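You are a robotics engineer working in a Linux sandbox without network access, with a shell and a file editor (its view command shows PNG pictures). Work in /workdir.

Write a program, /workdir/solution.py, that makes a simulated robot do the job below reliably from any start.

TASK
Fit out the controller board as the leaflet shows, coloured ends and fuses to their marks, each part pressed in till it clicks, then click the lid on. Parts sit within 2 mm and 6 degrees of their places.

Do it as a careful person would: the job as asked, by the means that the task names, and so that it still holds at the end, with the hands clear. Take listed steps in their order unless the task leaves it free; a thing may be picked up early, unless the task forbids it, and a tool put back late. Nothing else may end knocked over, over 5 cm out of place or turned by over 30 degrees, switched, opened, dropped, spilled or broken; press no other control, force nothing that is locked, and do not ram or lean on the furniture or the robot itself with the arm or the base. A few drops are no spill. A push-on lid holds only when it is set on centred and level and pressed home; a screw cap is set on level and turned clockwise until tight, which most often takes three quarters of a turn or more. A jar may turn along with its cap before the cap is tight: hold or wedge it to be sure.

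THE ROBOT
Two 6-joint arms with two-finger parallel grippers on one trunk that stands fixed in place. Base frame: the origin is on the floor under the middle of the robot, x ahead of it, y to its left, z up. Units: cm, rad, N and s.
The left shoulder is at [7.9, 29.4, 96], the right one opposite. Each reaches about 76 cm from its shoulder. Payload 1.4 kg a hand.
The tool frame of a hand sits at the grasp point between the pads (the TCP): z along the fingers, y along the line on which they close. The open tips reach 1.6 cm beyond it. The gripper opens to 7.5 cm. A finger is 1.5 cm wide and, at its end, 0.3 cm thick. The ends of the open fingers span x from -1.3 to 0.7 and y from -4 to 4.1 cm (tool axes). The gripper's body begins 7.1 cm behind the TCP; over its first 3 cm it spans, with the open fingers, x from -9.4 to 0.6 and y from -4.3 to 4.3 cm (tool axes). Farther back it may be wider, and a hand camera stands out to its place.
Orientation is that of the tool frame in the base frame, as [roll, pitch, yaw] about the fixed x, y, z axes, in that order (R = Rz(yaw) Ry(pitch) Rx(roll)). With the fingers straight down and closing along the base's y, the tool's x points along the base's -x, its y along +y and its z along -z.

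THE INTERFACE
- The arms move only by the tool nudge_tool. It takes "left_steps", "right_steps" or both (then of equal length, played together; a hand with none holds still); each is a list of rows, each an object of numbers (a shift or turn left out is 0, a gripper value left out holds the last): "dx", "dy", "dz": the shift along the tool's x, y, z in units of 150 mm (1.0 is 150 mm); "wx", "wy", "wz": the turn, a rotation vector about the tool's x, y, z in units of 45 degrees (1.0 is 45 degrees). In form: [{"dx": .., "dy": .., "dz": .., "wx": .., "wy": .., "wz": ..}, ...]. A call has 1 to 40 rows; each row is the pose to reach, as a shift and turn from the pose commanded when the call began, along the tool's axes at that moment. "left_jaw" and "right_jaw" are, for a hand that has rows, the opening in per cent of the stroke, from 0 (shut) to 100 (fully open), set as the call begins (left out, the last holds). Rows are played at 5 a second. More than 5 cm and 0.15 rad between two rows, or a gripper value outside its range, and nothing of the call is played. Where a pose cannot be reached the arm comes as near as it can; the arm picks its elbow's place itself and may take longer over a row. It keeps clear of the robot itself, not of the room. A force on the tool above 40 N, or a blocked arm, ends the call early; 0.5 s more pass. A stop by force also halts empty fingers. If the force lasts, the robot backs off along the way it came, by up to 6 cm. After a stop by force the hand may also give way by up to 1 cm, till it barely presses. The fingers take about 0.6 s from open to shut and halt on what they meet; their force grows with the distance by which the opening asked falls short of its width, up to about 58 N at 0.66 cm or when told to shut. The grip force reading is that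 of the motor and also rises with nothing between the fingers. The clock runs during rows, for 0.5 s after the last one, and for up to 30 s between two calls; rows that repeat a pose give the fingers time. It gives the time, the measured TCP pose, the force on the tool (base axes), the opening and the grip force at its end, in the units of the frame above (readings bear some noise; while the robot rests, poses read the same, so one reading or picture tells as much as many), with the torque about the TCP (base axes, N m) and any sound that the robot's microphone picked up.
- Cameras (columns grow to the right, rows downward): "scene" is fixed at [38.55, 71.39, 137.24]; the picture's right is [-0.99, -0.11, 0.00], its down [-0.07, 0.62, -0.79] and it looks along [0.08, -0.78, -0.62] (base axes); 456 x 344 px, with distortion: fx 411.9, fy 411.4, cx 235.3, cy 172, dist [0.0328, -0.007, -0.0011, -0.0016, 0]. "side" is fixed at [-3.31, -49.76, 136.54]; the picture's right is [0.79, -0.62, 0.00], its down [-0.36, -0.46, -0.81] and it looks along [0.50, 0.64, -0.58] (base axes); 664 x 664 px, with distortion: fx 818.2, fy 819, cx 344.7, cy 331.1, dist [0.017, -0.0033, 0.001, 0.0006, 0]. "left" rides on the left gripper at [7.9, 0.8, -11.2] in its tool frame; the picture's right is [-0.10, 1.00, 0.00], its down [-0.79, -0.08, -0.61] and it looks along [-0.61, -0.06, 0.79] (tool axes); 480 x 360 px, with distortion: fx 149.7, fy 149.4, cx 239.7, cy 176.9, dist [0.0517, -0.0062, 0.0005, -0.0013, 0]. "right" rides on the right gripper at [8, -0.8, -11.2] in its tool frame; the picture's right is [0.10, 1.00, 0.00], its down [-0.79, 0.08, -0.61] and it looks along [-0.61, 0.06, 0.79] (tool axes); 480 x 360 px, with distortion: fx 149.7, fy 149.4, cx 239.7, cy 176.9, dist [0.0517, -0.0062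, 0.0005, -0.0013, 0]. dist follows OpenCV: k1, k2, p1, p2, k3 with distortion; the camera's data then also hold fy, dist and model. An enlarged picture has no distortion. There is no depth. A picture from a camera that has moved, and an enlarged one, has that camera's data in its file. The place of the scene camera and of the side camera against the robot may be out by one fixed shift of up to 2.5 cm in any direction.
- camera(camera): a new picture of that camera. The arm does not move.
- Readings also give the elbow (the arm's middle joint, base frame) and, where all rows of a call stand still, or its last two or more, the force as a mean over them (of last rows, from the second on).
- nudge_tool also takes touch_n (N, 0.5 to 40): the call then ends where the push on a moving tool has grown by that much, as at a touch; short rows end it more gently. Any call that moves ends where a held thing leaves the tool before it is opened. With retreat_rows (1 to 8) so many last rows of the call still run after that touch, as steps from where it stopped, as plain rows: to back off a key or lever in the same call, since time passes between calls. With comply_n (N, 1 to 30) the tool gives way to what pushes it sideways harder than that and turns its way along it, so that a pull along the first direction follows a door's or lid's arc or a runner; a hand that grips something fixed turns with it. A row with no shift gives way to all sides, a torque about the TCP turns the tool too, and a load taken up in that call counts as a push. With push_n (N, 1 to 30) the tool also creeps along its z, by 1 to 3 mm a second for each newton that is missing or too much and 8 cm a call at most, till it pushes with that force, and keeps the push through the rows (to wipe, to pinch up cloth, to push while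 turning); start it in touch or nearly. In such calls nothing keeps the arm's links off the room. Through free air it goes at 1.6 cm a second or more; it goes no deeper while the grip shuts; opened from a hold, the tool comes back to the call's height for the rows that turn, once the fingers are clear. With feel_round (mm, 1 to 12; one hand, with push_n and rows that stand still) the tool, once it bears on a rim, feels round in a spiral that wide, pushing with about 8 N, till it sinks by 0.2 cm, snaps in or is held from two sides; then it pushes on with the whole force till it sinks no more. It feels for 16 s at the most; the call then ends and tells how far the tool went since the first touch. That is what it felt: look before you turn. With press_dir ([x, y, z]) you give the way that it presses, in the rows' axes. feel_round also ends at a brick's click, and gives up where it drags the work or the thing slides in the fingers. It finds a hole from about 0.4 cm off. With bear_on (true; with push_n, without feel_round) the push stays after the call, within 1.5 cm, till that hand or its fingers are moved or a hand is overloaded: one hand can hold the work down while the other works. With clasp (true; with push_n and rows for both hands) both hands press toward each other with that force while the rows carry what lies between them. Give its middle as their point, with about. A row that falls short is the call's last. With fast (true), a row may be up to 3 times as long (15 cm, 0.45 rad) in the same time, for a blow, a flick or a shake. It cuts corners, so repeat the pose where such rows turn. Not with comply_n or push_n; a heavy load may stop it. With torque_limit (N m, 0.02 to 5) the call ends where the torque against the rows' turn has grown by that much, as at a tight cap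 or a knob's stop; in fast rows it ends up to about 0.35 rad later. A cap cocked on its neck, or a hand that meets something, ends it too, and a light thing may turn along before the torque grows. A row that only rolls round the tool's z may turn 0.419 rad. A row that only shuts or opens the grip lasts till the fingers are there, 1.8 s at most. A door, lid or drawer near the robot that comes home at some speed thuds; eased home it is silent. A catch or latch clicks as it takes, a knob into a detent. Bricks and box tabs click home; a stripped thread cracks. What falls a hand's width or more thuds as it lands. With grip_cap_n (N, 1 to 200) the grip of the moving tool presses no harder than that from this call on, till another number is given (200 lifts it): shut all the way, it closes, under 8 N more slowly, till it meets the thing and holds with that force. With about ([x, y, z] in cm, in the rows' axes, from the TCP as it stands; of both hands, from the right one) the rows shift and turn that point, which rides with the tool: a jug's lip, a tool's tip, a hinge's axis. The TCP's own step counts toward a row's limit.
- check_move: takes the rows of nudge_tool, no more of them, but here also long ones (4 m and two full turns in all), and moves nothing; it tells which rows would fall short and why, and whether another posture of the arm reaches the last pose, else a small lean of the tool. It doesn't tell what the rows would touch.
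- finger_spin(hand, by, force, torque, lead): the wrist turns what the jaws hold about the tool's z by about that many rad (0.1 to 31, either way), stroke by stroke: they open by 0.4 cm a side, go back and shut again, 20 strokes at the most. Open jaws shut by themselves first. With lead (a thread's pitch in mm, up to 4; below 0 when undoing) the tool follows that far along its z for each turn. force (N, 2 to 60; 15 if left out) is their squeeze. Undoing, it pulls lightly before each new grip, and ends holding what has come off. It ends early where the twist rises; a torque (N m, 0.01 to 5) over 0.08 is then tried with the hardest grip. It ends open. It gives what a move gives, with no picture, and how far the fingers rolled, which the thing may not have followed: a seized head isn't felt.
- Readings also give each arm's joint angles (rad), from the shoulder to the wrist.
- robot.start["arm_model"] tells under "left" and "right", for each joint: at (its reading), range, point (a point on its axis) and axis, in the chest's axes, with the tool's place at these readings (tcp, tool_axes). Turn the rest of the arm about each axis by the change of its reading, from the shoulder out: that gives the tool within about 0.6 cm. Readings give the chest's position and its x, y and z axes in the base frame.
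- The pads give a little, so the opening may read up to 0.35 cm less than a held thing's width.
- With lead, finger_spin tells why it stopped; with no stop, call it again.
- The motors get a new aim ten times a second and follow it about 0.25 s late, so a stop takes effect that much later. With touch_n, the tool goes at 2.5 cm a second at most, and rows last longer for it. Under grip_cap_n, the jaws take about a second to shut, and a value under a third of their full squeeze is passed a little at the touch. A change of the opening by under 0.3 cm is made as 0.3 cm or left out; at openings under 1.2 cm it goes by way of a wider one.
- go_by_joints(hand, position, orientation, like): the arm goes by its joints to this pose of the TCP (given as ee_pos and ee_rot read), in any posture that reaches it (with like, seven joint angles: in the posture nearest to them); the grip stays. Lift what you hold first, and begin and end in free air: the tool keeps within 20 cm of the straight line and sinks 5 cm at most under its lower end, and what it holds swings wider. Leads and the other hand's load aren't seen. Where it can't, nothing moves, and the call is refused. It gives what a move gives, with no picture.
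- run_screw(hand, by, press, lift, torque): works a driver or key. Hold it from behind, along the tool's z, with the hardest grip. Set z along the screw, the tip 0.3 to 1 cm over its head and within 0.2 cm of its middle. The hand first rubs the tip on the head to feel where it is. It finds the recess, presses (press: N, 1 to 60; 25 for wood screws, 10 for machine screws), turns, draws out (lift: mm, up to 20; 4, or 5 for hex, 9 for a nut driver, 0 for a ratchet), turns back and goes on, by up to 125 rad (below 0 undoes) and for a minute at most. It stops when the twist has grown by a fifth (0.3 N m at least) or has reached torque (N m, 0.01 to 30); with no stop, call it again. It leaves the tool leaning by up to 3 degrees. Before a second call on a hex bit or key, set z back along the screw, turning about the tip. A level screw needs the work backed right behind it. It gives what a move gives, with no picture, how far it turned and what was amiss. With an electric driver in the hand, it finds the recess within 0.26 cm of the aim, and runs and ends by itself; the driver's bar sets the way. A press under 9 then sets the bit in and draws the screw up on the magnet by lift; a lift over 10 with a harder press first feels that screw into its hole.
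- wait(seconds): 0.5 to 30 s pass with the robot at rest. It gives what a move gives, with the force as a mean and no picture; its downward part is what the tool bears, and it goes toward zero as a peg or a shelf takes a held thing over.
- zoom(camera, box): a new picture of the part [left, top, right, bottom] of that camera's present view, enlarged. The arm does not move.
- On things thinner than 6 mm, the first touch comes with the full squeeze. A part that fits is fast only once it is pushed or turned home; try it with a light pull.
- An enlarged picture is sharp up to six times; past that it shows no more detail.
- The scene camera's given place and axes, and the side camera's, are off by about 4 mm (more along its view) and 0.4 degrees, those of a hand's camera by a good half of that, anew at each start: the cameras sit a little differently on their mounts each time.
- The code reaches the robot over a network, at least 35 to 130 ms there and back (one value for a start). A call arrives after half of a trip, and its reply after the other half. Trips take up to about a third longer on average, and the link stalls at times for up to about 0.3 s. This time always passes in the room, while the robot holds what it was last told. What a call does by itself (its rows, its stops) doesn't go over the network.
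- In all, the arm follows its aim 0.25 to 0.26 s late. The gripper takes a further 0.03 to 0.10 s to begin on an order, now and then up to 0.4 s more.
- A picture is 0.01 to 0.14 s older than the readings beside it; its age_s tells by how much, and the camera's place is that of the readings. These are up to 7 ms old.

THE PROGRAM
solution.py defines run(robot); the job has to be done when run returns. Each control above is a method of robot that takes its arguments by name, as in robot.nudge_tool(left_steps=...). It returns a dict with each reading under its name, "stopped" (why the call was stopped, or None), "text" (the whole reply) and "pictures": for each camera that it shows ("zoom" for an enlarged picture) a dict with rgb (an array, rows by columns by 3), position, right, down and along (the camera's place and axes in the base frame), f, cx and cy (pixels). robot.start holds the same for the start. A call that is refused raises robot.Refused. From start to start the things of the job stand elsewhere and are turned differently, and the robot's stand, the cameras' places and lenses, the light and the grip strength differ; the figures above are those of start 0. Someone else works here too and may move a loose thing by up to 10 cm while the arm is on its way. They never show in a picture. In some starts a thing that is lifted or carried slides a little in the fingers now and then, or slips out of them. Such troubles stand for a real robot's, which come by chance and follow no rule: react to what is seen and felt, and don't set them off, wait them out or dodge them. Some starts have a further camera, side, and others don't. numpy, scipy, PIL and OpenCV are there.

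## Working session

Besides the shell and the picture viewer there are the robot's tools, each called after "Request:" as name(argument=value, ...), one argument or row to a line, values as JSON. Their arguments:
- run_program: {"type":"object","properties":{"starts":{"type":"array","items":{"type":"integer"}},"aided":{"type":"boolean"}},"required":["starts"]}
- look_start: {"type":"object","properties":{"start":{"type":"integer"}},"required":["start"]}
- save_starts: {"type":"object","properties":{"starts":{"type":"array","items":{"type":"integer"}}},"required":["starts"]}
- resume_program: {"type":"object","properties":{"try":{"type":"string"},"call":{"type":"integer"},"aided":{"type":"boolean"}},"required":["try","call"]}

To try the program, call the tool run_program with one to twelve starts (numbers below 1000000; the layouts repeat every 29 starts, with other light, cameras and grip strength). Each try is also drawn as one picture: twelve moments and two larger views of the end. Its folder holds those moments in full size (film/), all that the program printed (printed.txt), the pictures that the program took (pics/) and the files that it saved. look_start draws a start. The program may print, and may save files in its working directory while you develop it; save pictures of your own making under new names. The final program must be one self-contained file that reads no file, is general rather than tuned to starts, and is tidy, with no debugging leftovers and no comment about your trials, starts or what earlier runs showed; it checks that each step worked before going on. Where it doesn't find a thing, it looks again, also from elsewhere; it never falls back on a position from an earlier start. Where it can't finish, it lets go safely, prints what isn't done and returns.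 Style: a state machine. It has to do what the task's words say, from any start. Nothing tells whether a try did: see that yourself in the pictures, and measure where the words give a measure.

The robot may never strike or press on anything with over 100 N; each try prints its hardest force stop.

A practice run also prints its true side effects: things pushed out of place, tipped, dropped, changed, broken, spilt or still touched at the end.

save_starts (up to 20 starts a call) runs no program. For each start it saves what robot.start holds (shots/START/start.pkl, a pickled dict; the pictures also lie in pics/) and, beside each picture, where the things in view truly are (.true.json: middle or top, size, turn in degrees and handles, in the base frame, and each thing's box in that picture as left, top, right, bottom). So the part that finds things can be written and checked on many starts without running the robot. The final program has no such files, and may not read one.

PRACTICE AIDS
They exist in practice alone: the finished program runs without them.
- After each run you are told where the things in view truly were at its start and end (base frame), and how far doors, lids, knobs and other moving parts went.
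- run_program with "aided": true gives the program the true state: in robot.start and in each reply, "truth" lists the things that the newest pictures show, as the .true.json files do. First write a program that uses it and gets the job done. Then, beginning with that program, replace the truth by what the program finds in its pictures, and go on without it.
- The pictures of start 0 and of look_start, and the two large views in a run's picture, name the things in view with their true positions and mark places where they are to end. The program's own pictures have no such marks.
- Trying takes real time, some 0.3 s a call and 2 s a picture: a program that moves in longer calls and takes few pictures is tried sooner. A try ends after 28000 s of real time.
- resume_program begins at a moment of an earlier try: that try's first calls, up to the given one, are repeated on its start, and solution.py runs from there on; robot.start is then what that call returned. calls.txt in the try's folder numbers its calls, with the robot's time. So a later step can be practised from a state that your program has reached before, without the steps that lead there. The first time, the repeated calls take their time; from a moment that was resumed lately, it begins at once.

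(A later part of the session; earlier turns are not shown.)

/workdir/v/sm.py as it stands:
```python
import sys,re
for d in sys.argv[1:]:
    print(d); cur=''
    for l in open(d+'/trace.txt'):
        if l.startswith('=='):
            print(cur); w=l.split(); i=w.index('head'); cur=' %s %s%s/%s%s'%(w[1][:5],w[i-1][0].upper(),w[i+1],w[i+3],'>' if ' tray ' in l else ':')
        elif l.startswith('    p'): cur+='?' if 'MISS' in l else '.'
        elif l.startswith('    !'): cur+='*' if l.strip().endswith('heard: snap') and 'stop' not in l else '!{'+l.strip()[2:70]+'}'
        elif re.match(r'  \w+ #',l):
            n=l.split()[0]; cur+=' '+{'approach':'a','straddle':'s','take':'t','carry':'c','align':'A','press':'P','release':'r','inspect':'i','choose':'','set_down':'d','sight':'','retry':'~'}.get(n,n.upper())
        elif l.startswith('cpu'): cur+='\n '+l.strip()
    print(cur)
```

Request:
run_program(
  starts=[87,92,83,98,81,97,78,80,88,103,75,73],
)

```text
start 87: the program ran to its end; ended at 979 s after 560 calls; force stops 0; side effects: none; picture: runs/020_start87/film.png
truly, at the start (base frame, cm): controller board middle [57.7, 21.3, 75.0], turned 0.0 degrees; motor driver middle [56.6, 5.5, 75.6], turned -86.0 degrees; motor driver middle [56.9, 0.5, 75.6], turned -86.0 degrees; motor driver middle [57.2, -4.5, 75.6], turned -86.0 degrees; motor driver middle [51.8, 5.2, 75.6], turned -86.0 degrees; motor driver middle [52.1, 0.2, 75.6], turned -86.0 degrees; red blade fuse middle [37.6, 4.3, 75.4], turned -86.0 degrees; blue blade fuse middle [38.0, -0.7, 75.4], turned -86.0 degrees; terminal block middle [46.5, 4.8, 75.4], turned -86.0 degrees; terminal block middle [46.8, -0.1, 75.4], turned -86.0 degrees; plug-in relay middle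 [51.8, -4.8, 75.8], turned -86.0 degrees; radio module middle [41.7, -5.5, 75.3], turned -86.0 degrees; fan lid middle [48.5, -16.1, 77.5], turned 4.0 degrees; folded teal t-shirt middle [49.1, -38.5, 77.1], turned -89.0 degrees; purple t-shirt middle [45.8, 45.9, 77.9], its own corners (two of the hem, then the upper outer ends) [[49.0, 50.0, 74.5], [46.5, 45.1, 74.5], [34.6, 44.8, 74.5], [41.9, 48.4, 74.5]], the middle of its top edge [43.4, 46.7, 81.3], 16% lying open; folded teal t-shirt middle [50.0, -39.2, 75.0], turned -91.0 degrees
truly, at the end (base frame, cm): controller board middle [57.7, 21.3, 75.0], turned 0.0 degrees; motor driver middle [57.7, 25.1, 76.4], turned 0.0 degrees; motor driver middle [51.3, 25.1, 76.4], turned 1.0 degrees; motor driver middle [54.5, 25.1, 76.4], turned 1.0 degrees; motor driver middle [64.1, 25.2, 76.4], turned 0.0 degrees; motor driver middle [60.9, 25.2, 76.4], turned 0.0 degrees; red blade fuse middle [51.4, 21.1, 76.1], turned 0.0 degrees; blue blade fuse middle [55.0, 21.1, 76.1], turned 0.0 degrees; terminal block middle [54.9, 17.2, 76.1], turned 1.0 degrees; terminal block middle [51.3, 17.2, 76.1], turned 1.0 degrees; plug-in relay middle [59.1, 19.2, 76.6], turned 1.0 degrees; radio module middle [63.7, 19.3, 76.1], turned 1.0 degrees; fan lid middle [57.7, 21.3, 78.0], turned -179.0 degrees; purple t-shirt middle [45.8, 45.9, 77.9], its own corners (two of the hem, then the upper outer ends) [[49.0, 50.0, 74.5], [46.5, 45.1, 74.5], [34.6, 44.8, 74.5], [41.9, 48.4, 74.5]], the middle of its top edge [43.4, 46.7, 81.3], 16% lying open; folded teal t-shirt middle [49.1, -38.5, 77.1], turned -89.0 degrees; laundry basket middle [45.8, 47.0, 77.5], turned -90.0 degrees
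All parts and the lid have clicked in.

start 92: the program ran to its end; ended at 1465 s after 799 calls; force stops 0; side effects: none; picture: runs/020_start92/film.png
truly, at the start (base frame, cm): controller board middle [56.0, 10.5, 75.0], turned 168.0 degrees; motor driver middle [60.4, -5.3, 75.6], turned -93.0 degrees; motor driver middle [60.1, -10.3, 75.6], turned -93.0 degrees; motor driver middle [59.8, -15.3, 75.6], turned -93.0 degrees; motor driver middle [55.6, -5.0, 75.6], turned -93.0 degrees; motor driver middle [55.3, -10.0, 75.6], turned -93.0 degrees; red blade fuse middle [41.4, -4.2, 75.4], turned -93.0 degrees; blue blade fuse middle [41.1, -9.2, 75.4], turned -93.0 degrees; terminal block middle [50.3, -4.7, 75.4], turned -93.0 degrees; terminal block middle [50.0, -9.7, 75.4], turned -93.0 degrees; plug-in relay middle [54.3, -14.9, 75.8], turned -93.0 degrees; radio module middle [44.2, -14.4, 75.3], turned -93.0 degrees; fan lid middle [49.7, -25.7, 77.5], turned -3.0 degrees; antistatic tray middle [50.2, -17.4, 74.6], turned -93.0 degrees; purple t-shirt middle [45.8, 35.9, 77.9], its own corners (two of the hem, then the upper outer ends) [[49.0, 40.0, 74.5], [46.5, 35.1, 74.5], [34.6, 34.8, 74.5], [41.9, 38.4, 74.5]], the middle of its top edge [43.4, 36.7, 81.3], 16% lying open; laundry basket middle [45.8, 37.0, 77.5], turned -90.0 degrees
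truly, at the end (base frame, cm): controller board middle [55.8, 10.6, 75.0], turned 168.0 degrees; motor driver middle [48.7, 8.3, 76.4], turned 168.0 degrees; motor driver middle [51.8, 7.6, 76.4], turned 168.0 degrees; motor driver middle [54.9, 6.9, 76.4], turned 168.0 degrees; motor driver middle [58.1, 6.2, 76.4], turned 168.0 degrees; motor driver middle [61.2, 5.5, 76.4], turned 168.0 degrees; red blade fuse middle [62.0, 9.5, 76.1], turned -11.0 degrees; blue blade fuse middle [58.5, 10.2, 76.1], turned -12.0 degrees; terminal block middle [59.4, 14.0, 76.1], turned 168.0 degrees; terminal block middle [62.9, 13.3, 76.1], turned 168.0 degrees; plug-in relay middle [54.9, 13.1, 76.6], turned -12.0 degrees; radio module middle [50.3, 14.0, 76.1], turned 167.0 degrees; fan lid middle [55.8, 10.6, 78.0], turned 168.0 degrees; purple t-shirt middle [45.8, 35.9, 77.9], its own corners (two of the hem, then the upper outer ends) [[49.0, 40.0, 74.5], [46.5, 35.1, 74.5], [34.6, 34.8, 74.5], [41.9, 38.4, 74.5]], the middle of its top edge [43.4, 36.7, 81.3], 16% lying open; laundry basket middle [45.8, 37.0, 77.5], turned -90.0 degrees; folded teal t-shirt middle [49.1, -48.5, 77.1], turned -89.0 degrees
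All parts and the lid have clicked in.

start 83: the program ran to its end; ended at 1196 s after 675 calls; force stops 0; side effects: none; picture: runs/020_start83/film.png
truly, at the start (base frame, cm): controller board middle [52.9, 11.6, 75.0], turned 16.0 degrees; motor driver middle [57.8, -6.4, 75.6], turned -90.0 degrees; motor driver middle [57.8, -11.4, 75.6], turned -90.0 degrees; motor driver middle [57.8, -16.4, 75.6], turned -90.0 degrees; motor driver middle [53.0, -6.4, 75.6], turned -90.0 degrees; motor driver middle [53.0, -11.4, 75.6], turned -90.0 degrees; red blade fuse middle [38.8, -6.3, 75.4], turned -90.0 degrees; blue blade fuse middle [38.8, -11.3, 75.4], turned -90.0 degrees; terminal block middle [47.7, -6.4, 75.4], turned -90.0 degrees; terminal block middle [47.7, -11.4, 75.4], turned -90.0 degrees; plug-in relay middle [52.3, -16.4, 75.8], turned -90.0 degrees; radio module middle [42.2, -16.4, 75.3], turned -90.0 degrees; fan lid middle [48.2, -27.4, 77.5], turned 0.0 degrees; antistatic tray middle [48.2, -19.1, 74.6], turned -90.0 degrees; purple t-shirt middle [45.8, 35.9, 77.9], its own corners (two of the hem, then the upper outer ends) [[49.0, 40.0, 74.5], [46.5, 35.1, 74.5], [34.6, 34.8, 74.5], [41.9, 38.4, 74.5]], the middle of its top edge [43.4, 36.7, 81.3], 16% lying open; folded teal t-shirt middle [49.1, -48.5, 77.1], turned -89.0 degrees
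truly, at the end (base frame, cm): controller board middle [52.8, 11.5, 75.0], turned 16.0 degrees; motor driver middle [45.6, 13.4, 76.4], turned 16.0 degrees; motor driver middle [48.6, 14.3, 76.4], turned 17.0 degrees; motor driver middle [51.7, 15.2, 76.4], turned 16.0 degrees; motor driver middle [54.8, 16.1, 76.4], turned 17.0 degrees; motor driver middle [57.9, 17.0, 76.4], turned 16.0 degrees; red blade fuse middle [46.7, 9.6, 76.1], turned 15.0 degrees; blue blade fuse middle [50.1, 10.6, 76.1], turned 16.0 degrees; terminal block middle [51.2, 6.8, 76.1], turned 16.0 degrees; terminal block middle [47.8, 5.8, 76.1], turned 16.0 degrees; plug-in relay middle [54.7, 9.8, 76.6], turned 16.0 degrees; radio module middle [59.1, 11.2, 76.1], turned 16.0 degrees; fan lid middle [52.8, 11.5, 78.0], turned 16.0 degrees; purple t-shirt middle [45.8, 35.9, 77.9], its own corners (two of the hem, then the upper outer ends) [[49.0, 40.0, 74.5], [46.5, 35.1, 74.5], [34.6, 34.8, 74.5], [41.9, 38.4, 74.5]], the middle of its top edge [43.4, 36.7, 81.3], 16% lying open; laundry basket middle [45.8, 37.0, 77.5], turned -90.0 degrees; folded teal t-shirt middle [49.1, -48.5, 77.1], turned -89.0 degrees
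All parts and the lid have clicked in.

start 98: the program ran to its end; ended at 1393 s after 782 calls; force stops 0; side effects: none; picture: runs/020_start98/film.png
truly, at the start (base frame, cm): controller board middle [49.4, 11.9, 75.0], turned -174.0 degrees; motor driver middle [56.3, -6.5, 75.6], turned -90.0 degrees; motor driver middle [56.3, -11.5, 75.6], turned -90.0 degrees; motor driver middle [56.3, -16.5, 75.6], turned -90.0 degrees; motor driver middle [51.5, -6.5, 75.6], turned -90.0 degrees; motor driver middle [51.5, -11.5, 75.6], turned -90.0 degrees; red blade fuse middle [37.3, -6.5, 75.4], turned -90.0 degrees; blue blade fuse middle [37.3, -11.5, 75.4], turned -90.0 degrees; terminal block middle [46.2, -6.5, 75.4], turned -90.0 degrees; terminal block middle [46.2, -11.5, 75.4], turned -90.0 degrees; plug-in relay middle [50.8, -16.5, 75.8], turned -90.0 degrees; radio module middle [40.7, -16.5, 75.3], turned -90.0 degrees; fan lid middle [46.8, -27.5, 77.5], turned 0.0 degrees; antistatic tray middle [46.8, -19.2, 74.6], turned -90.0 degrees; purple t-shirt middle [40.8, 35.9, 77.9], its own corners (two of the hem, then the upper outer ends) [[44.0, 40.0, 74.5], [41.5, 35.1, 74.5], [29.6, 34.8, 74.5], [36.9, 38.4, 74.5]], the middle of its top edge [38.4, 36.7, 81.3], 16% lying open; laundry basket middle [40.8, 37.0, 77.5], turned -90.0 degrees
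truly, at the end (base frame, cm): controller board middle [49.3, 11.9, 75.0], turned -174.0 degrees; motor driver middle [43.3, 7.5, 76.4], turned -174.0 degrees; motor driver middle [46.5, 7.8, 76.4], turned -173.0 degrees; motor driver middle [49.7, 8.1, 76.4], turned -173.0 degrees; motor driver middle [52.8, 8.5, 76.4], turned -173.0 degrees; motor driver middle [56.0, 8.8, 76.4], turned -174.0 degrees; red blade fuse middle [55.7, 12.8, 76.1], turned 6.0 degrees; blue blade fuse middle [52.0, 12.4, 76.1], turned 6.0 degrees; terminal block middle [55.2, 16.6, 76.1], turned -174.0 degrees; terminal block middle [51.6, 16.3, 76.1], turned -174.0 degrees; plug-in relay middle [47.6, 14.0, 76.6], turned 6.0 degrees; radio module middle [43.1, 13.4, 76.1], turned -174.0 degrees; fan lid middle [49.3, 11.9, 78.0], turned -174.0 degrees; purple t-shirt middle [40.8, 35.9, 77.9], its own corners (two of the hem, then the upper outer ends) [[44.0, 40.0, 74.5], [41.5, 35.1, 74.5], [29.6, 34.8, 74.5], [36.9, 38.4, 74.5]], the middle of its top edge [38.4, 36.7, 81.3], 16% lying open; laundry basket middle [40.8, 37.0, 77.5], turned -90.0 degrees; folded teal t-shirt middle [44.1, -48.5, 77.1], turned -89.0 degrees
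All parts and the lid have clicked in.

start 81: the program ran to its end; ended at 1080 s after 641 calls; force stops 0; side effects: none; picture: runs/020_start81/film.png
truly, at the start (base frame, cm): controller board middle [44.8, 20.8, 75.0], turned 97.0 degrees; motor driver middle [55.3, 4.9, 75.6], turned -88.0 degrees; motor driver middle [55.5, -0.1, 75.6], turned -88.0 degrees; motor driver middle [55.7, -5.1, 75.6], turned -88.0 degrees; motor driver middle [50.6, 4.7, 75.6], turned -88.0 degrees; motor driver middle [50.7, -0.3, 75.6], turned -88.0 degrees; red blade fuse middle [36.4, 4.2, 75.4], turned -88.0 degrees; blue blade fuse middle [36.5, -0.8, 75.4], turned -88.0 degrees; terminal block middle [45.3, 4.5, 75.4], turned -88.0 degrees; terminal block middle [45.4, -0.5, 75.4], turned -88.0 degrees; plug-in relay middle [50.2, -5.3, 75.8], turned -88.0 degrees; radio module middle [40.1, -5.7, 75.3], turned -88.0 degrees; fan lid middle [46.6, -16.4, 77.5], turned 2.0 degrees; antistatic tray middle [46.3, -8.1, 74.6], turned -88.0 degrees; folded teal t-shirt middle [44.1, -38.5, 77.1], turned -89.0 degrees; folded teal t-shirt middle [45.0, -39.2, 75.0], turned -91.0 degrees
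truly, at the end (base frame, cm): controller board middle [44.8, 20.9, 75.0], turned 97.0 degrees; motor driver middle [41.0, 20.4, 76.4], turned 97.0 degrees; motor driver middle [40.3, 26.8, 76.4], turned 97.0 degrees; motor driver middle [40.6, 23.6, 76.4], turned 98.0 degrees; motor driver middle [41.8, 14.1, 76.4], turned 97.0 degrees; motor driver middle [41.4, 17.3, 76.4], turned 98.0 degrees; red blade fuse middle [45.7, 14.5, 76.1], turned -83.0 degrees; blue blade fuse middle [45.3, 18.2, 76.1], turned -83.0 degrees; terminal block middle [49.2, 18.6, 76.1], turned 97.0 degrees; terminal block middle [49.6, 15.0, 76.1], turned 97.0 degrees; plug-in relay middle [46.8, 22.5, 76.6], turned -83.0 degrees; radio module middle [46.2, 27.1, 76.1], turned 97.0 degrees; fan lid middle [44.8, 20.9, 78.0], turned 97.0 degrees; folded teal t-shirt middle [44.1, -38.5, 77.1], turned -89.0 degrees; purple t-shirt middle [40.8, 45.9, 77.9], its own corners (two of the hem, then the upper outer ends) [[44.0, 50.0, 74.5], [41.5, 45.1, 74.5], [29.6, 44.8, 74.5], [36.9, 48.4, 74.5]], the middle of its top edge [38.4, 46.7, 81.3], 16% lying open; laundry basket middle [40.8, 47.0, 77.5], turned -90.0 degrees
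All parts and the lid have clicked in.

start 97: the program ran to its end; ended at 1098 s after 629 calls; force stops 0; side effects: none; picture: runs/020_start97/film.png
truly, at the start (base frame, cm): controller board middle [50.0, 18.3, 75.0], turned 11.0 degrees; motor driver middle [58.4, 3.6, 75.6], turned -91.0 degrees; motor driver middle [58.3, -1.4, 75.6], turned -91.0 degrees; motor driver middle [58.2, -6.4, 75.6], turned -91.0 degrees; motor driver middle [53.6, 3.7, 75.6], turned -91.0 degrees; motor driver middle [53.5, -1.3, 75.6], turned -91.0 degrees; red blade fuse middle [39.4, 3.9, 75.4], turned -91.0 degrees; blue blade fuse middle [39.3, -1.1, 75.4], turned -91.0 degrees; terminal block middle [48.3, 3.8, 75.4], turned -91.0 degrees; terminal block middle [48.2, -1.2, 75.4], turned -91.0 degrees; plug-in relay middle [52.7, -6.3, 75.8], turned -91.0 degrees; radio module middle [42.6, -6.2, 75.3], turned -91.0 degrees; fan lid middle [48.6, -17.3, 77.5], turned -1.0 degrees; antistatic tray middle [48.7, -9.0, 74.6], turned -91.0 degrees; folded teal t-shirt middle [49.1, -38.5, 77.1], turned -89.0 degrees; folded teal t-shirt middle [50.0, -39.2, 75.0], turned -91.0 degrees
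truly, at the end (base frame, cm): controller board middle [49.7, 18.4, 75.0], turned 12.0 degrees; motor driver middle [48.9, 22.1, 76.4], turned 12.0 degrees; motor driver middle [45.8, 21.5, 76.4], turned 13.0 degrees; motor driver middle [42.7, 20.8, 76.4], turned 13.0 degrees; motor driver middle [55.2, 23.4, 76.4], turned 12.0 degrees; motor driver middle [52.0, 22.8, 76.4], turned 11.0 degrees; red blade fuse middle [43.5, 16.9, 76.1], turned 12.0 degrees; blue blade fuse middle [47.0, 17.6, 76.1], turned 12.0 degrees; terminal block middle [47.8, 13.8, 76.1], turned 12.0 degrees; terminal block middle [44.3, 13.1, 76.1], turned 12.0 degrees; plug-in relay middle [51.5, 16.6, 76.6], turned -168.0 degrees; radio module middle [56.0, 17.6, 76.1], turned 12.0 degrees; fan lid middle [49.7, 18.4, 78.0], turned 12.0 degrees; purple t-shirt middle [45.8, 45.9, 77.9], its own corners (two of the hem, then the upper outer ends) [[49.0, 50.0, 74.5], [46.5, 45.1, 74.5], [34.6, 44.8, 74.5], [41.9, 48.4, 74.5]], the middle of its top edge [43.4, 46.7, 81.3], 16% lying open; folded teal t-shirt middle [49.1, -38.5, 77.1], turned -89.0 degrees; laundry basket middle [45.8, 47.0, 77.5], turned -90.0 degrees
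All parts and the lid have clicked in.

start 78: the program ran to its end; ended at 211 s after 157 calls; force stops 0; side effects: none; picture: runs/020_start78/film.png
truly, at the start (base frame, cm): controller board middle [55.5, 17.1, 75.0], turned -175.0 degrees; motor driver middle [56.8, 2.6, 75.6], turned -91.0 degrees; motor driver middle [56.7, -2.4, 75.6], turned -91.0 degrees; motor driver middle [56.6, -7.4, 75.6], turned -91.0 degrees; motor driver middle [52.0, 2.8, 75.6], turned -91.0 degrees; motor driver middle [51.9, -2.2, 75.6], turned -91.0 degrees; red blade fuse middle [37.8, 3.1, 75.4], turned -91.0 degrees; blue blade fuse middle [37.7, -1.9, 75.4], turned -91.0 degrees; terminal block middle [46.7, 2.9, 75.4], turned -91.0 degrees; terminal block middle [46.6, -2.1, 75.4], turned -91.0 degrees; plug-in relay middle [51.1, -7.2, 75.8], turned -91.0 degrees; radio module middle [41.0, -7.0, 75.3], turned -91.0 degrees; fan lid middle [46.8, -18.1, 77.5], turned -1.0 degrees; antistatic tray middle [47.0, -9.8, 74.6], turned -91.0 degrees; purple t-shirt middle [45.8, 40.9, 77.9], its own corners (two of the hem, then the upper outer ends) [[49.0, 45.0, 74.5], [46.5, 40.1, 74.5], [34.6, 39.8, 74.5], [41.9, 43.4, 74.5]], the middle of its top edge [43.4, 41.7, 81.3], 16% lying open; laundry basket middle [45.8, 42.0, 77.5], turned -90.0 degrees
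truly, at the end (base frame, cm): controller board middle [55.5, 17.1, 75.0], turned -175.0 degrees; motor driver middle [56.7, 2.1, 75.6], turned -90.0 degrees; motor driver middle [56.6, -2.9, 75.6], turned -90.0 degrees; motor driver middle [56.6, -7.9, 75.6], turned -90.0 degrees; motor driver middle [41.0, -10.6, 75.1], turned 8.0 degrees; motor driver middle [51.8, -2.8, 75.6], turned -90.0 degrees; red blade fuse middle [37.7, 2.3, 75.4], turned -91.0 degrees; blue blade fuse middle [37.6, -2.7, 75.4], turned -91.0 degrees; terminal block middle [46.6, 2.2, 75.4], turned -90.0 degrees; terminal block middle [46.5, -2.8, 75.4], turned -91.0 degrees; plug-in relay middle [51.1, -7.8, 75.8], turned -90.0 degrees; radio module middle [41.0, -7.7, 75.3], turned -91.0 degrees; fan lid middle [47.3, -19.3, 77.5], turned 1.0 degrees; purple t-shirt middle [45.8, 40.9, 77.9], its own corners (two of the hem, then the upper outer ends) [[49.0, 45.0, 74.5], [46.5, 40.1, 74.5], [34.6, 39.8, 74.5], [41.9, 43.4, 74.5]], the middle of its top edge [43.4, 41.7, 81.3], 16% lying open; laundry basket middle [45.8, 42.0, 77.5], turned -90.0 degrees; folded teal t-shirt middle [49.1, -43.5, 77.1], turned -89.0 degrees
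Stopped: the tray has no free place.
Stopped: the tray has no free place.
Not fitted: motor driver, motor driver, motor driver, motor driver, motor driver, red fuse, blue fuse, terminal block, terminal block, relay, radio module, lid

start 80: the program ran to its end; ended at 1120 s after 622 calls; force stops 0; side effects: none; picture: runs/020_start80/film.png
truly, at the start (base frame, cm): controller board middle [50.9, 15.5, 75.0], turned 178.0 degrees; motor driver middle [56.7, 1.5, 75.6], turned -87.0 degrees; motor driver middle [57.0, -3.5, 75.6], turned -87.0 degrees; motor driver middle [57.2, -8.5, 75.6], turned -87.0 degrees; motor driver middle [51.9, 1.3, 75.6], turned -87.0 degrees; motor driver middle [52.2, -3.7, 75.6], turned -87.0 degrees; red blade fuse middle [37.8, 0.7, 75.4], turned -87.0 degrees; blue blade fuse middle [38.0, -4.3, 75.4], turned -87.0 degrees; terminal block middle [46.6, 1.1, 75.4], turned -87.0 degrees; terminal block middle [46.9, -3.9, 75.4], turned -87.0 degrees; plug-in relay middle [51.7, -8.7, 75.8], turned -87.0 degrees; radio module middle [41.6, -9.2, 75.3], turned -87.0 degrees; fan lid middle [48.2, -19.9, 77.5], turned 3.0 degrees; antistatic tray middle [47.8, -11.6, 74.6], turned -87.0 degrees; purple t-shirt middle [45.8, 40.9, 77.9], its own corners (two of the hem, then the upper outer ends) [[49.0, 45.0, 74.5], [46.5, 40.1, 74.5], [34.6, 39.8, 74.5], [41.9, 43.4, 74.5]], the middle of its top edge [43.4, 41.7, 81.3], 16% lying open; laundry basket middle [45.8, 42.0, 77.5], turned -90.0 degrees
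truly, at the end (base frame, cm): controller board middle [50.8, 15.5, 75.0], turned 178.0 degrees; motor driver middle [44.3, 12.0, 76.4], turned 178.0 degrees; motor driver middle [47.5, 11.9, 76.4], turned 178.0 degrees; motor driver middle [50.7, 11.7, 76.4], turned 179.0 degrees; motor driver middle [53.9, 11.6, 76.4], turned 178.0 degrees; motor driver middle [57.1, 11.5, 76.4], turned 178.0 degrees; red blade fuse middle [57.2, 15.5, 76.1], turned -1.0 degrees; blue blade fuse middle [53.6, 15.6, 76.1], turned -2.0 degrees; terminal block middle [53.8, 19.5, 76.1], turned 178.0 degrees; terminal block middle [57.4, 19.4, 76.1], turned 178.0 degrees; plug-in relay middle [49.5, 17.8, 76.6], turned -2.0 degrees; radio module middle [44.9, 17.9, 76.1], turned 177.0 degrees; fan lid middle [50.8, 15.5, 78.0], turned 178.0 degrees; purple t-shirt middle [45.8, 40.9, 77.9], its own corners (two of the hem, then the upper outer ends) [[49.0, 45.0, 74.5], [46.5, 40.1, 74.5], [34.6, 39.8, 74.5], [41.9, 43.4, 74.5]], the middle of its top edge [43.4, 41.7, 81.3], 16% lying open; laundry basket middle [45.8, 42.0, 77.5], turned -90.0 degrees; folded teal t-shirt middle [49.1, -43.5, 77.1], turned -89.0 degrees
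All parts and the lid have clicked in.

start 88: the program ran to its end; ended at 1066 s after 615 calls; force stops 0; side effects: none; picture: runs/020_start88/film.png
truly, at the start (base frame, cm): controller board middle [42.8, 20.1, 75.0], turned 35.0 degrees; motor driver middle [56.3, 3.5, 75.6], turned -90.0 degrees; motor driver middle [56.3, -1.5, 75.6], turned -90.0 degrees; motor driver middle [56.3, -6.5, 75.6], turned -90.0 degrees; motor driver middle [51.5, 3.5, 75.6], turned -90.0 degrees; motor driver middle [51.5, -1.5, 75.6], turned -90.0 degrees; red blade fuse middle [37.3, 3.5, 75.4], turned -90.0 degrees; blue blade fuse middle [37.3, -1.5, 75.4], turned -90.0 degrees; terminal block middle [46.2, 3.5, 75.4], turned -90.0 degrees; terminal block middle [46.2, -1.5, 75.4], turned -90.0 degrees; plug-in relay middle [50.8, -6.5, 75.8], turned -90.0 degrees; radio module middle [40.7, -6.5, 75.3], turned -90.0 degrees; fan lid middle [46.8, -17.5, 77.5], turned 0.0 degrees; antistatic tray middle [46.8, -9.2, 74.6], turned -90.0 degrees; purple t-shirt middle [40.8, 45.9, 77.9], its own corners (two of the hem, then the upper outer ends) [[44.0, 50.0, 74.5], [41.5, 45.1, 74.5], [29.6, 44.8, 74.5], [36.9, 48.4, 74.5]], the middle of its top edge [38.4, 46.7, 81.3], 16% lying open; laundry basket middle [40.8, 47.0, 77.5], turned -90.0 degrees
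truly, at the end (base frame, cm): controller board middle [42.8, 20.1, 75.0], turned 35.0 degrees; motor driver middle [38.0, 21.4, 76.4], turned 36.0 degrees; motor driver middle [35.4, 19.6, 76.4], turned 35.0 degrees; motor driver middle [40.6, 23.2, 76.4], turned 35.0 degrees; motor driver middle [45.9, 26.9, 76.4], turned 35.0 degrees; motor driver middle [43.3, 25.1, 76.4], turned 35.0 degrees; red blade fuse middle [37.6, 16.3, 76.1], turned 35.0 degrees; blue blade fuse middle [40.6, 18.3, 76.1], turned 35.0 degrees; terminal block middle [42.9, 15.1, 76.1], turned 35.0 degrees; terminal block middle [39.9, 13.1, 76.1], turned 35.0 degrees; plug-in relay middle [45.2, 19.1, 76.6], turned -145.0 degrees; radio module middle [48.9, 21.8, 76.1], turned 35.0 degrees; fan lid middle [42.8, 20.1, 78.0], turned -145.0 degrees; purple t-shirt middle [40.8, 45.9, 77.9], its own corners (two of the hem, then the upper outer ends) [[44.0, 50.0, 74.5], [41.5, 45.1, 74.5], [29.6, 44.8, 74.5], [36.9, 48.4, 74.5]], the middle of its top edge [38.4, 46.7, 81.3], 16% lying open; folded teal t-shirt middle [44.1, -38.5, 77.1], turned -89.0 degrees; laundry basket middle [40.8, 47.0, 77.5], turned -90.0 degrees
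All parts and the lid have clicked in.

start 103: the program ran to its end; ended at 1130 s after 660 calls; force stops 0; side effects: none; picture: runs/020_start103/film.png
truly, at the start (base frame, cm): controller board middle [50.2, 16.0, 75.0], turned -171.0 degrees; motor driver middle [57.8, 1.5, 75.6], turned -88.0 degrees; motor driver middle [58.0, -3.5, 75.6], turned -88.0 degrees; motor driver middle [58.1, -8.5, 75.6], turned -88.0 degrees; motor driver middle [53.0, 1.4, 75.6], turned -88.0 degrees; motor driver middle [53.2, -3.6, 75.6], turned -88.0 degrees; red blade fuse middle [38.8, 1.0, 75.4], turned -88.0 degrees; blue blade fuse middle [39.0, -4.0, 75.4], turned -88.0 degrees; terminal block middle [47.7, 1.2, 75.4], turned -88.0 degrees; terminal block middle [47.9, -3.8, 75.4], turned -88.0 degrees; plug-in relay middle [52.6, -8.6, 75.8], turned -88.0 degrees; radio module middle [42.5, -8.9, 75.3], turned -88.0 degrees; fan lid middle [48.9, -19.7, 77.5], turned 2.0 degrees; antistatic tray middle [48.7, -11.4, 74.6], turned -88.0 degrees; folded teal t-shirt middle [49.1, -43.5, 77.1], turned -89.0 degrees; folded teal t-shirt middle [50.0, -44.2, 75.0], turned -91.0 degrees
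truly, at the end (base frame, cm): controller board middle [50.2, 16.0, 75.0], turned -171.0 degrees; motor driver middle [44.5, 11.3, 76.4], turned -170.0 degrees; motor driver middle [47.6, 11.8, 76.4], turned -170.0 degrees; motor driver middle [50.8, 12.3, 76.4], turned -169.0 degrees; motor driver middle [57.1, 13.3, 76.4], turned -170.0 degrees; motor driver middle [54.0, 12.8, 76.4], turned -170.0 degrees; red blade fuse middle [56.5, 17.3, 76.1], turned 9.0 degrees; blue blade fuse middle [52.9, 16.7, 76.1], turned 9.0 degrees; terminal block middle [55.8, 21.1, 76.1], turned -171.0 degrees; terminal block middle [52.3, 20.5, 76.1], turned -171.0 degrees; plug-in relay middle [48.4, 18.0, 76.6], turned -171.0 degrees; radio module middle [43.9, 17.2, 76.2], turned -171.0 degrees; fan lid middle [50.2, 16.0, 78.0], turned -171.0 degrees; purple t-shirt middle [45.8, 40.9, 77.9], its own corners (two of the hem, then the upper outer ends) [[49.0, 45.0, 74.5], [46.5, 40.1, 74.5], [34.6, 39.8, 74.5], [41.9, 43.4, 74.5]], the middle of its top edge [43.4, 41.7, 81.3], 16% lying open; laundry basket middle [45.8, 42.0, 77.5], turned -90.0 degrees; folded teal t-shirt middle [49.1, -43.5, 77.1], turned -89.0 degrees
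All parts and the lid have clicked in.

start 75: the program ran to its end; ended at 1004 s after 601 calls; force stops 0; side effects: none; picture: runs/020_start75/film.png
truly, at the start (base frame, cm): controller board middle [49.4, 21.0, 75.0], turned -171.0 degrees; motor driver middle [56.3, 3.5, 75.6], turned -90.0 degrees; motor driver middle [56.3, -1.5, 75.6], turned -90.0 degrees; motor driver middle [56.3, -6.5, 75.6], turned -90.0 degrees; motor driver middle [51.5, 3.5, 75.6], turned -90.0 degrees; motor driver middle [51.5, -1.5, 75.6], turned -90.0 degrees; red blade fuse middle [37.3, 3.5, 75.4], turned -90.0 degrees; blue blade fuse middle [37.3, -1.5, 75.4], turned -90.0 degrees; terminal block middle [46.2, 3.5, 75.4], turned -90.0 degrees; terminal block middle [46.2, -1.5, 75.4], turned -90.0 degrees; plug-in relay middle [50.8, -6.5, 75.8], turned -90.0 degrees; radio module middle [40.7, -6.5, 75.3], turned -90.0 degrees; fan lid middle [46.8, -17.5, 77.5], turned 0.0 degrees; antistatic tray middle [46.8, -9.2, 74.6], turned -90.0 degrees; purple t-shirt middle [40.8, 45.9, 77.9], its own corners (two of the hem, then the upper outer ends) [[44.0, 50.0, 74.5], [41.5, 45.1, 74.5], [29.6, 44.8, 74.5], [36.9, 48.4, 74.5]], the middle of its top edge [38.4, 46.7, 81.3], 16% lying open; laundry basket middle [40.8, 47.0, 77.5], turned -90.0 degrees
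truly, at the end (base frame, cm): controller board middle [49.4, 21.0, 75.0], turned -171.0 degrees; motor driver middle [50.0, 17.3, 76.4], turned -171.0 degrees; motor driver middle [43.7, 16.3, 76.4], turned -171.0 degrees; motor driver middle [46.8, 16.8, 76.4], turned -171.0 degrees; motor driver middle [56.3, 18.2, 76.4], turned -171.0 degrees; motor driver middle [53.1, 17.8, 76.4], turned -171.0 degrees; red blade fuse middle [55.8, 22.2, 76.1], turned 9.0 degrees; blue blade fuse middle [52.2, 21.7, 76.1], turned 9.0 degrees; terminal block middle [55.1, 26.1, 76.1], turned -171.0 degrees; terminal block middle [51.6, 25.5, 76.1], turned -171.0 degrees; plug-in relay middle [47.7, 23.0, 76.6], turned 9.0 degrees; radio module middle [43.2, 22.2, 76.1], turned -172.0 degrees; fan lid middle [49.4, 21.0, 78.0], turned -171.0 degrees; purple t-shirt middle [40.8, 45.9, 77.9], its own corners (two of the hem, then the upper outer ends) [[44.0, 50.0, 74.5], [41.5, 45.1, 74.5], [29.6, 44.8, 74.5], [36.9, 48.4, 74.5]], the middle of its top edge [38.4, 46.7, 81.3], 16% lying open; folded teal t-shirt middle [44.1, -38.5, 77.1], turned -89.0 degrees; laundry basket middle [40.8, 47.0, 77.5], turned -90.0 degrees
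All parts and the lid have clicked in.

start 73: the program ran to its end; ended at 1165 s after 680 calls; force stops 0; side effects: none; picture: runs/020_start73/film.png
truly, at the start (base frame, cm): controller board middle [48.8, 15.5, 75.0], turned -90.0 degrees; motor driver middle [58.5, 0.0, 75.6], turned -90.0 degrees; motor driver middle [58.5, -5.0, 75.6], turned -90.0 degrees; motor driver middle [58.5, -10.0, 75.6], turned -90.0 degrees; motor driver middle [53.7, 0.0, 75.6], turned -90.0 degrees; motor driver middle [53.7, -5.0, 75.6], turned -90.0 degrees; red blade fuse middle [39.5, 0.1, 75.4], turned -90.0 degrees; blue blade fuse middle [39.5, -4.9, 75.4], turned -90.0 degrees; terminal block middle [48.4, 0.0, 75.4], turned -90.0 degrees; terminal block middle [48.4, -5.0, 75.4], turned -90.0 degrees; plug-in relay middle [53.0, -10.0, 75.8], turned -90.0 degrees; radio module middle [42.9, -9.9, 75.3], turned -90.0 degrees; fan lid middle [49.0, -21.0, 77.5], turned 0.0 degrees; antistatic tray middle [49.0, -12.7, 74.6], turned -90.0 degrees; purple t-shirt middle [40.8, 40.9, 77.9], its own corners (two of the hem, then the upper outer ends) [[44.0, 45.0, 74.5], [41.5, 40.1, 74.5], [29.6, 39.8, 74.5], [36.9, 43.4, 74.5]], the middle of its top edge [38.4, 41.7, 81.3], 16% lying open; laundry basket middle [40.8, 42.0, 77.5], turned -90.0 degrees
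truly, at the end (base frame, cm): controller board middle [48.8, 15.6, 75.0], turned -90.0 degrees; motor driver middle [52.6, 22.0, 76.4], turned -90.0 degrees; motor driver middle [52.6, 18.8, 76.4], turned -90.0 degrees; motor driver middle [52.6, 15.6, 76.4], turned -89.0 degrees; motor driver middle [52.6, 9.2, 76.4], turned -90.0 degrees; motor driver middle [52.6, 12.4, 76.4], turned -90.0 degrees; red blade fuse middle [48.6, 22.0, 76.1], turned -90.0 degrees; blue blade fuse middle [48.6, 18.4, 76.1], turned -89.0 degrees; terminal block middle [44.7, 18.4, 76.1], turned -90.0 degrees; terminal block middle [44.7, 22.0, 76.1], turned -90.0 degrees; plug-in relay middle [46.6, 14.2, 76.6], turned -90.0 degrees; radio module middle [46.6, 9.6, 76.1], turned -90.0 degrees; fan lid middle [48.8, 15.6, 78.0], turned 90.0 degrees; purple t-shirt middle [40.8, 40.9, 77.9], its own corners (two of the hem, then the upper outer ends) [[44.0, 45.0, 74.5], [41.5, 40.1, 74.5], [29.6, 39.8, 74.5], [36.9, 43.4, 74.5]], the middle of its top edge [38.4, 41.7, 81.3], 16% lying open; laundry basket middle [40.8, 42.0, 77.5], turned -90.0 degrees; folded teal t-shirt middle [44.1, -43.5, 77.1], turned -89.0 degrees
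All parts and the lid have clicked in.
```

```bash
cd /workdir && ls runs | tail -15 && wc -l src/*.py && python3 v/sm.py runs/020_start78 | head -80
```

```text
018_start18
019_start12
019_start18
020_start103
020_start73
020_start75
020_start78
020_start80
020_start81
020_start83
020_start87
020_start88
020_start92
020_start97
020_start98
   99 src/a_geom.py
   75 src/b_shapes0.py
   93 src/b_shapes1.py
  219 src/c_vision.py
   78 src/c_wseek.py
   95 src/d_kin.py
  103 src/e_belief.py
  225 src/f_arm.py
  207 src/g_plan.py
  103 src/h_scene.py
  434 src/i_job.py
 1731 total
runs/020_start78
 CALIBRATE.. SURVEY.......... SEARCH.........?.. 
 motor L90/20> a. s... t. c d? SEARCH....??..??..?..  c d? SEARCH....?...?.??..  c d? SEARCH.....?..?.??..  c d? PUT_BACK c d? FINISH
 cpu 39.019245732 pics 116
```

```bash
cd /workdir && cat src/h_scene.py
```

```text
# ----------------------------------------------------------------------------- scene

TABLE_BELOW_CHEST = 22.0
RESTING = doubt((0.4, 0.4, 0.02), (0.15, 0.15, 3))
VAGUE = doubt((1.5, 1.5, 0.02), (0.1, 0.1, 6))


class Scene:
    """The things of the job, and how they are found in pictures."""

    def __init__(self, rig):
        self.rig = rig
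        level = rig.robot.start["chest position"][2] - TABLE_BELOW_CHEST
        self.table = Frame(rig.belief, shift(z=level), doubt((0, 0, 1.5), 0))
        self.board, self.tray = rig.add(board_shape()), rig.add(tray_shape())
        self.parts = [rig.add(kind.shape, kind) for step in LEAFLET for kind, _ in step]
        self.lid = self.parts[-1]
        self.holders = {kind: rig.add(Shape(holder_solids())) for kind in FUSES.values()}

    @property
    def level(self):
        return self.table.pose[2, 3]

    def floor(self, point):
        """The height over the table of what a part would rest on there."""
        inside = (abs(apply(inv(self.tray.pose), point)[:2]) < self.tray.shape.high[:2]).all()
        return TRAY_FLOOR if inside or not self.tray.parent else 0.0

    def missing(self):
        return [part for part in self.parts[:-1] if not part.parent]

    def rest(self, thing, T, covariance):
        """Believe that a thing stands upright about there."""
        height = self.floor(T[:3, 3]) - thing.shape.low[2] if thing.kind else 0.0
        thing.place(self.table, flat_pose(*T[:2, 3], height, yaw_of(T)), covariance)

    def seek_large(self, arm, view, thing, middle, half):
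        """Where within the arms' reach a view may show the board, the tray or the lid."""
        patch = Patch(view, (*middle[:2], self.level + 1), half, half / 90, self.rig.bodies(arm)[:2])
        matches = patch.seek(thing.shape, [shift(z=self.level)], 15 * DEG, 4)
        return [match for match in matches if match.share > 0.2
                and min(norm(match.pose[:2, 3] - one.chain.base[:2]) for one in self.rig.arms) < 66]

    def confirm_large(self, arm, thing):
        """Find a thing anew in an enlarged picture around where it is thought to be."""
        view = arm.snap(thing.corners(4.0))
        for match in self.seek_large(arm, view, thing, thing.middle, 30)[:1]:
            self.rest(thing, match.pose, VAGUE)
            if self.rig.observe(arm, view, thing, 0.4).found:
                return self.confirm(arm, arm.snap(thing.corners(1.0)), thing)
        return False

    def candidates(self, arm, middle, half, kinds):
        """An enlarged picture around a point, and in it the best match for each unknown thing."""
        middle = np.array([*middle[:2], self.level + 1.7])
        view = arm.snap(middle + half * np.array([(np.cos(a), np.sin(a), 0) for a in np.arange(8) * np.pi / 4]))
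        patch = Patch(view, middle, half, 0.05 + half / 200, self.rig.bodies(arm))
        matches = [(match, kind) for kind in dict.fromkeys(kinds)
                   for match in patch.seek(kind.upright, [shift(z=self.level + TRAY_FLOOR)], 30 * DEG, 7)]
        taken, found = [part.middle for part in self.parts[:-1] if part.parent], []
        for match, kind in sorted(matches, key=lambda pair: -pair[0].area * pair[0].share):
            spot = apply(match.pose, (kind.upright.low + kind.upright.high) / 2)
            if match.share > 0.18 and all(norm(spot - other) > 1.8 for other in taken):
                taken.append(spot)
                found.append((match, kind, spot))
        return view, found

    def spot_parts(self, arm, middle):
        """Look for the missing parts around a point, and then closely at each likely spot."""
        for _, likely, spot in self.candidates(arm, middle, 12.0, [part.kind for part in self.missing()])[1]:
            if likely not in [part.kind for part in self.missing()]:
                continue
            view, found = self.candidates(arm, spot, 4.0, [part.kind for part in self.parts[:-1]])
            for match, kind, centre in found:
                part = next((part for part in self.missing() if part.kind is kind), None)
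                if part and match.share > 0.33 and norm(centre - spot) < 2:
                    part.shape = kind.upright
                    self.rest(part, match.pose, RESTING)
                    if not self.rig.observe(arm, view, part, 0.5).found:
                        part.parent = None

    def confirm(self, arm, view, thing):
        """Measure a thing in a close view, and make sure of which way round it is."""
        thing.loosen(RESTING)
        guess, rates = thing.seen_from(arm.camera)
        middle = (thing.shape.low + thing.shape.high) / 2
        flip = shift(*middle) @ spin(z=np.pi) @ shift(*-middle)
        counts = [measure(view, thing.shape, T, self.rig.belief.spread(rates), self.rig.bodies(arm, thing), 0).count
                  for T in (guess, guess @ flip)]
        if counts[1] > 1.1 * counts[0]:
            thing.place(self.table, thing.local @ flip, RESTING)
        return self.rig.observe(arm, view, thing, 0.57).found

    def vacant(self, arm, view, shape, T):
        """Whether a view shows nothing but the tray's hue around where a shape would stand at T."""
        pink, cell = PAINT_NAMES.index("pink"), 0.2
        lines = [np.arange(low - 0.7, high + 0.7, cell) for low, high in zip(shape.low[:2], shape.high[:2])]
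        pixels = view.project(apply(inv(arm.camera.pose) @ T, np.stack(np.meshgrid(*lines, 0), -1).reshape(-1, 3)))
        bare = view.inside(pixels) & (cast(view, self.rig.bodies(arm), pixels)[2] == pink)
        strange = norm((tone(view.sample(pixels)) - PAINT_TONES[pink])[:, :2], axis=1) > 0.3
        return (bare & strange).sum() * cell ** 2 < 0.6
```

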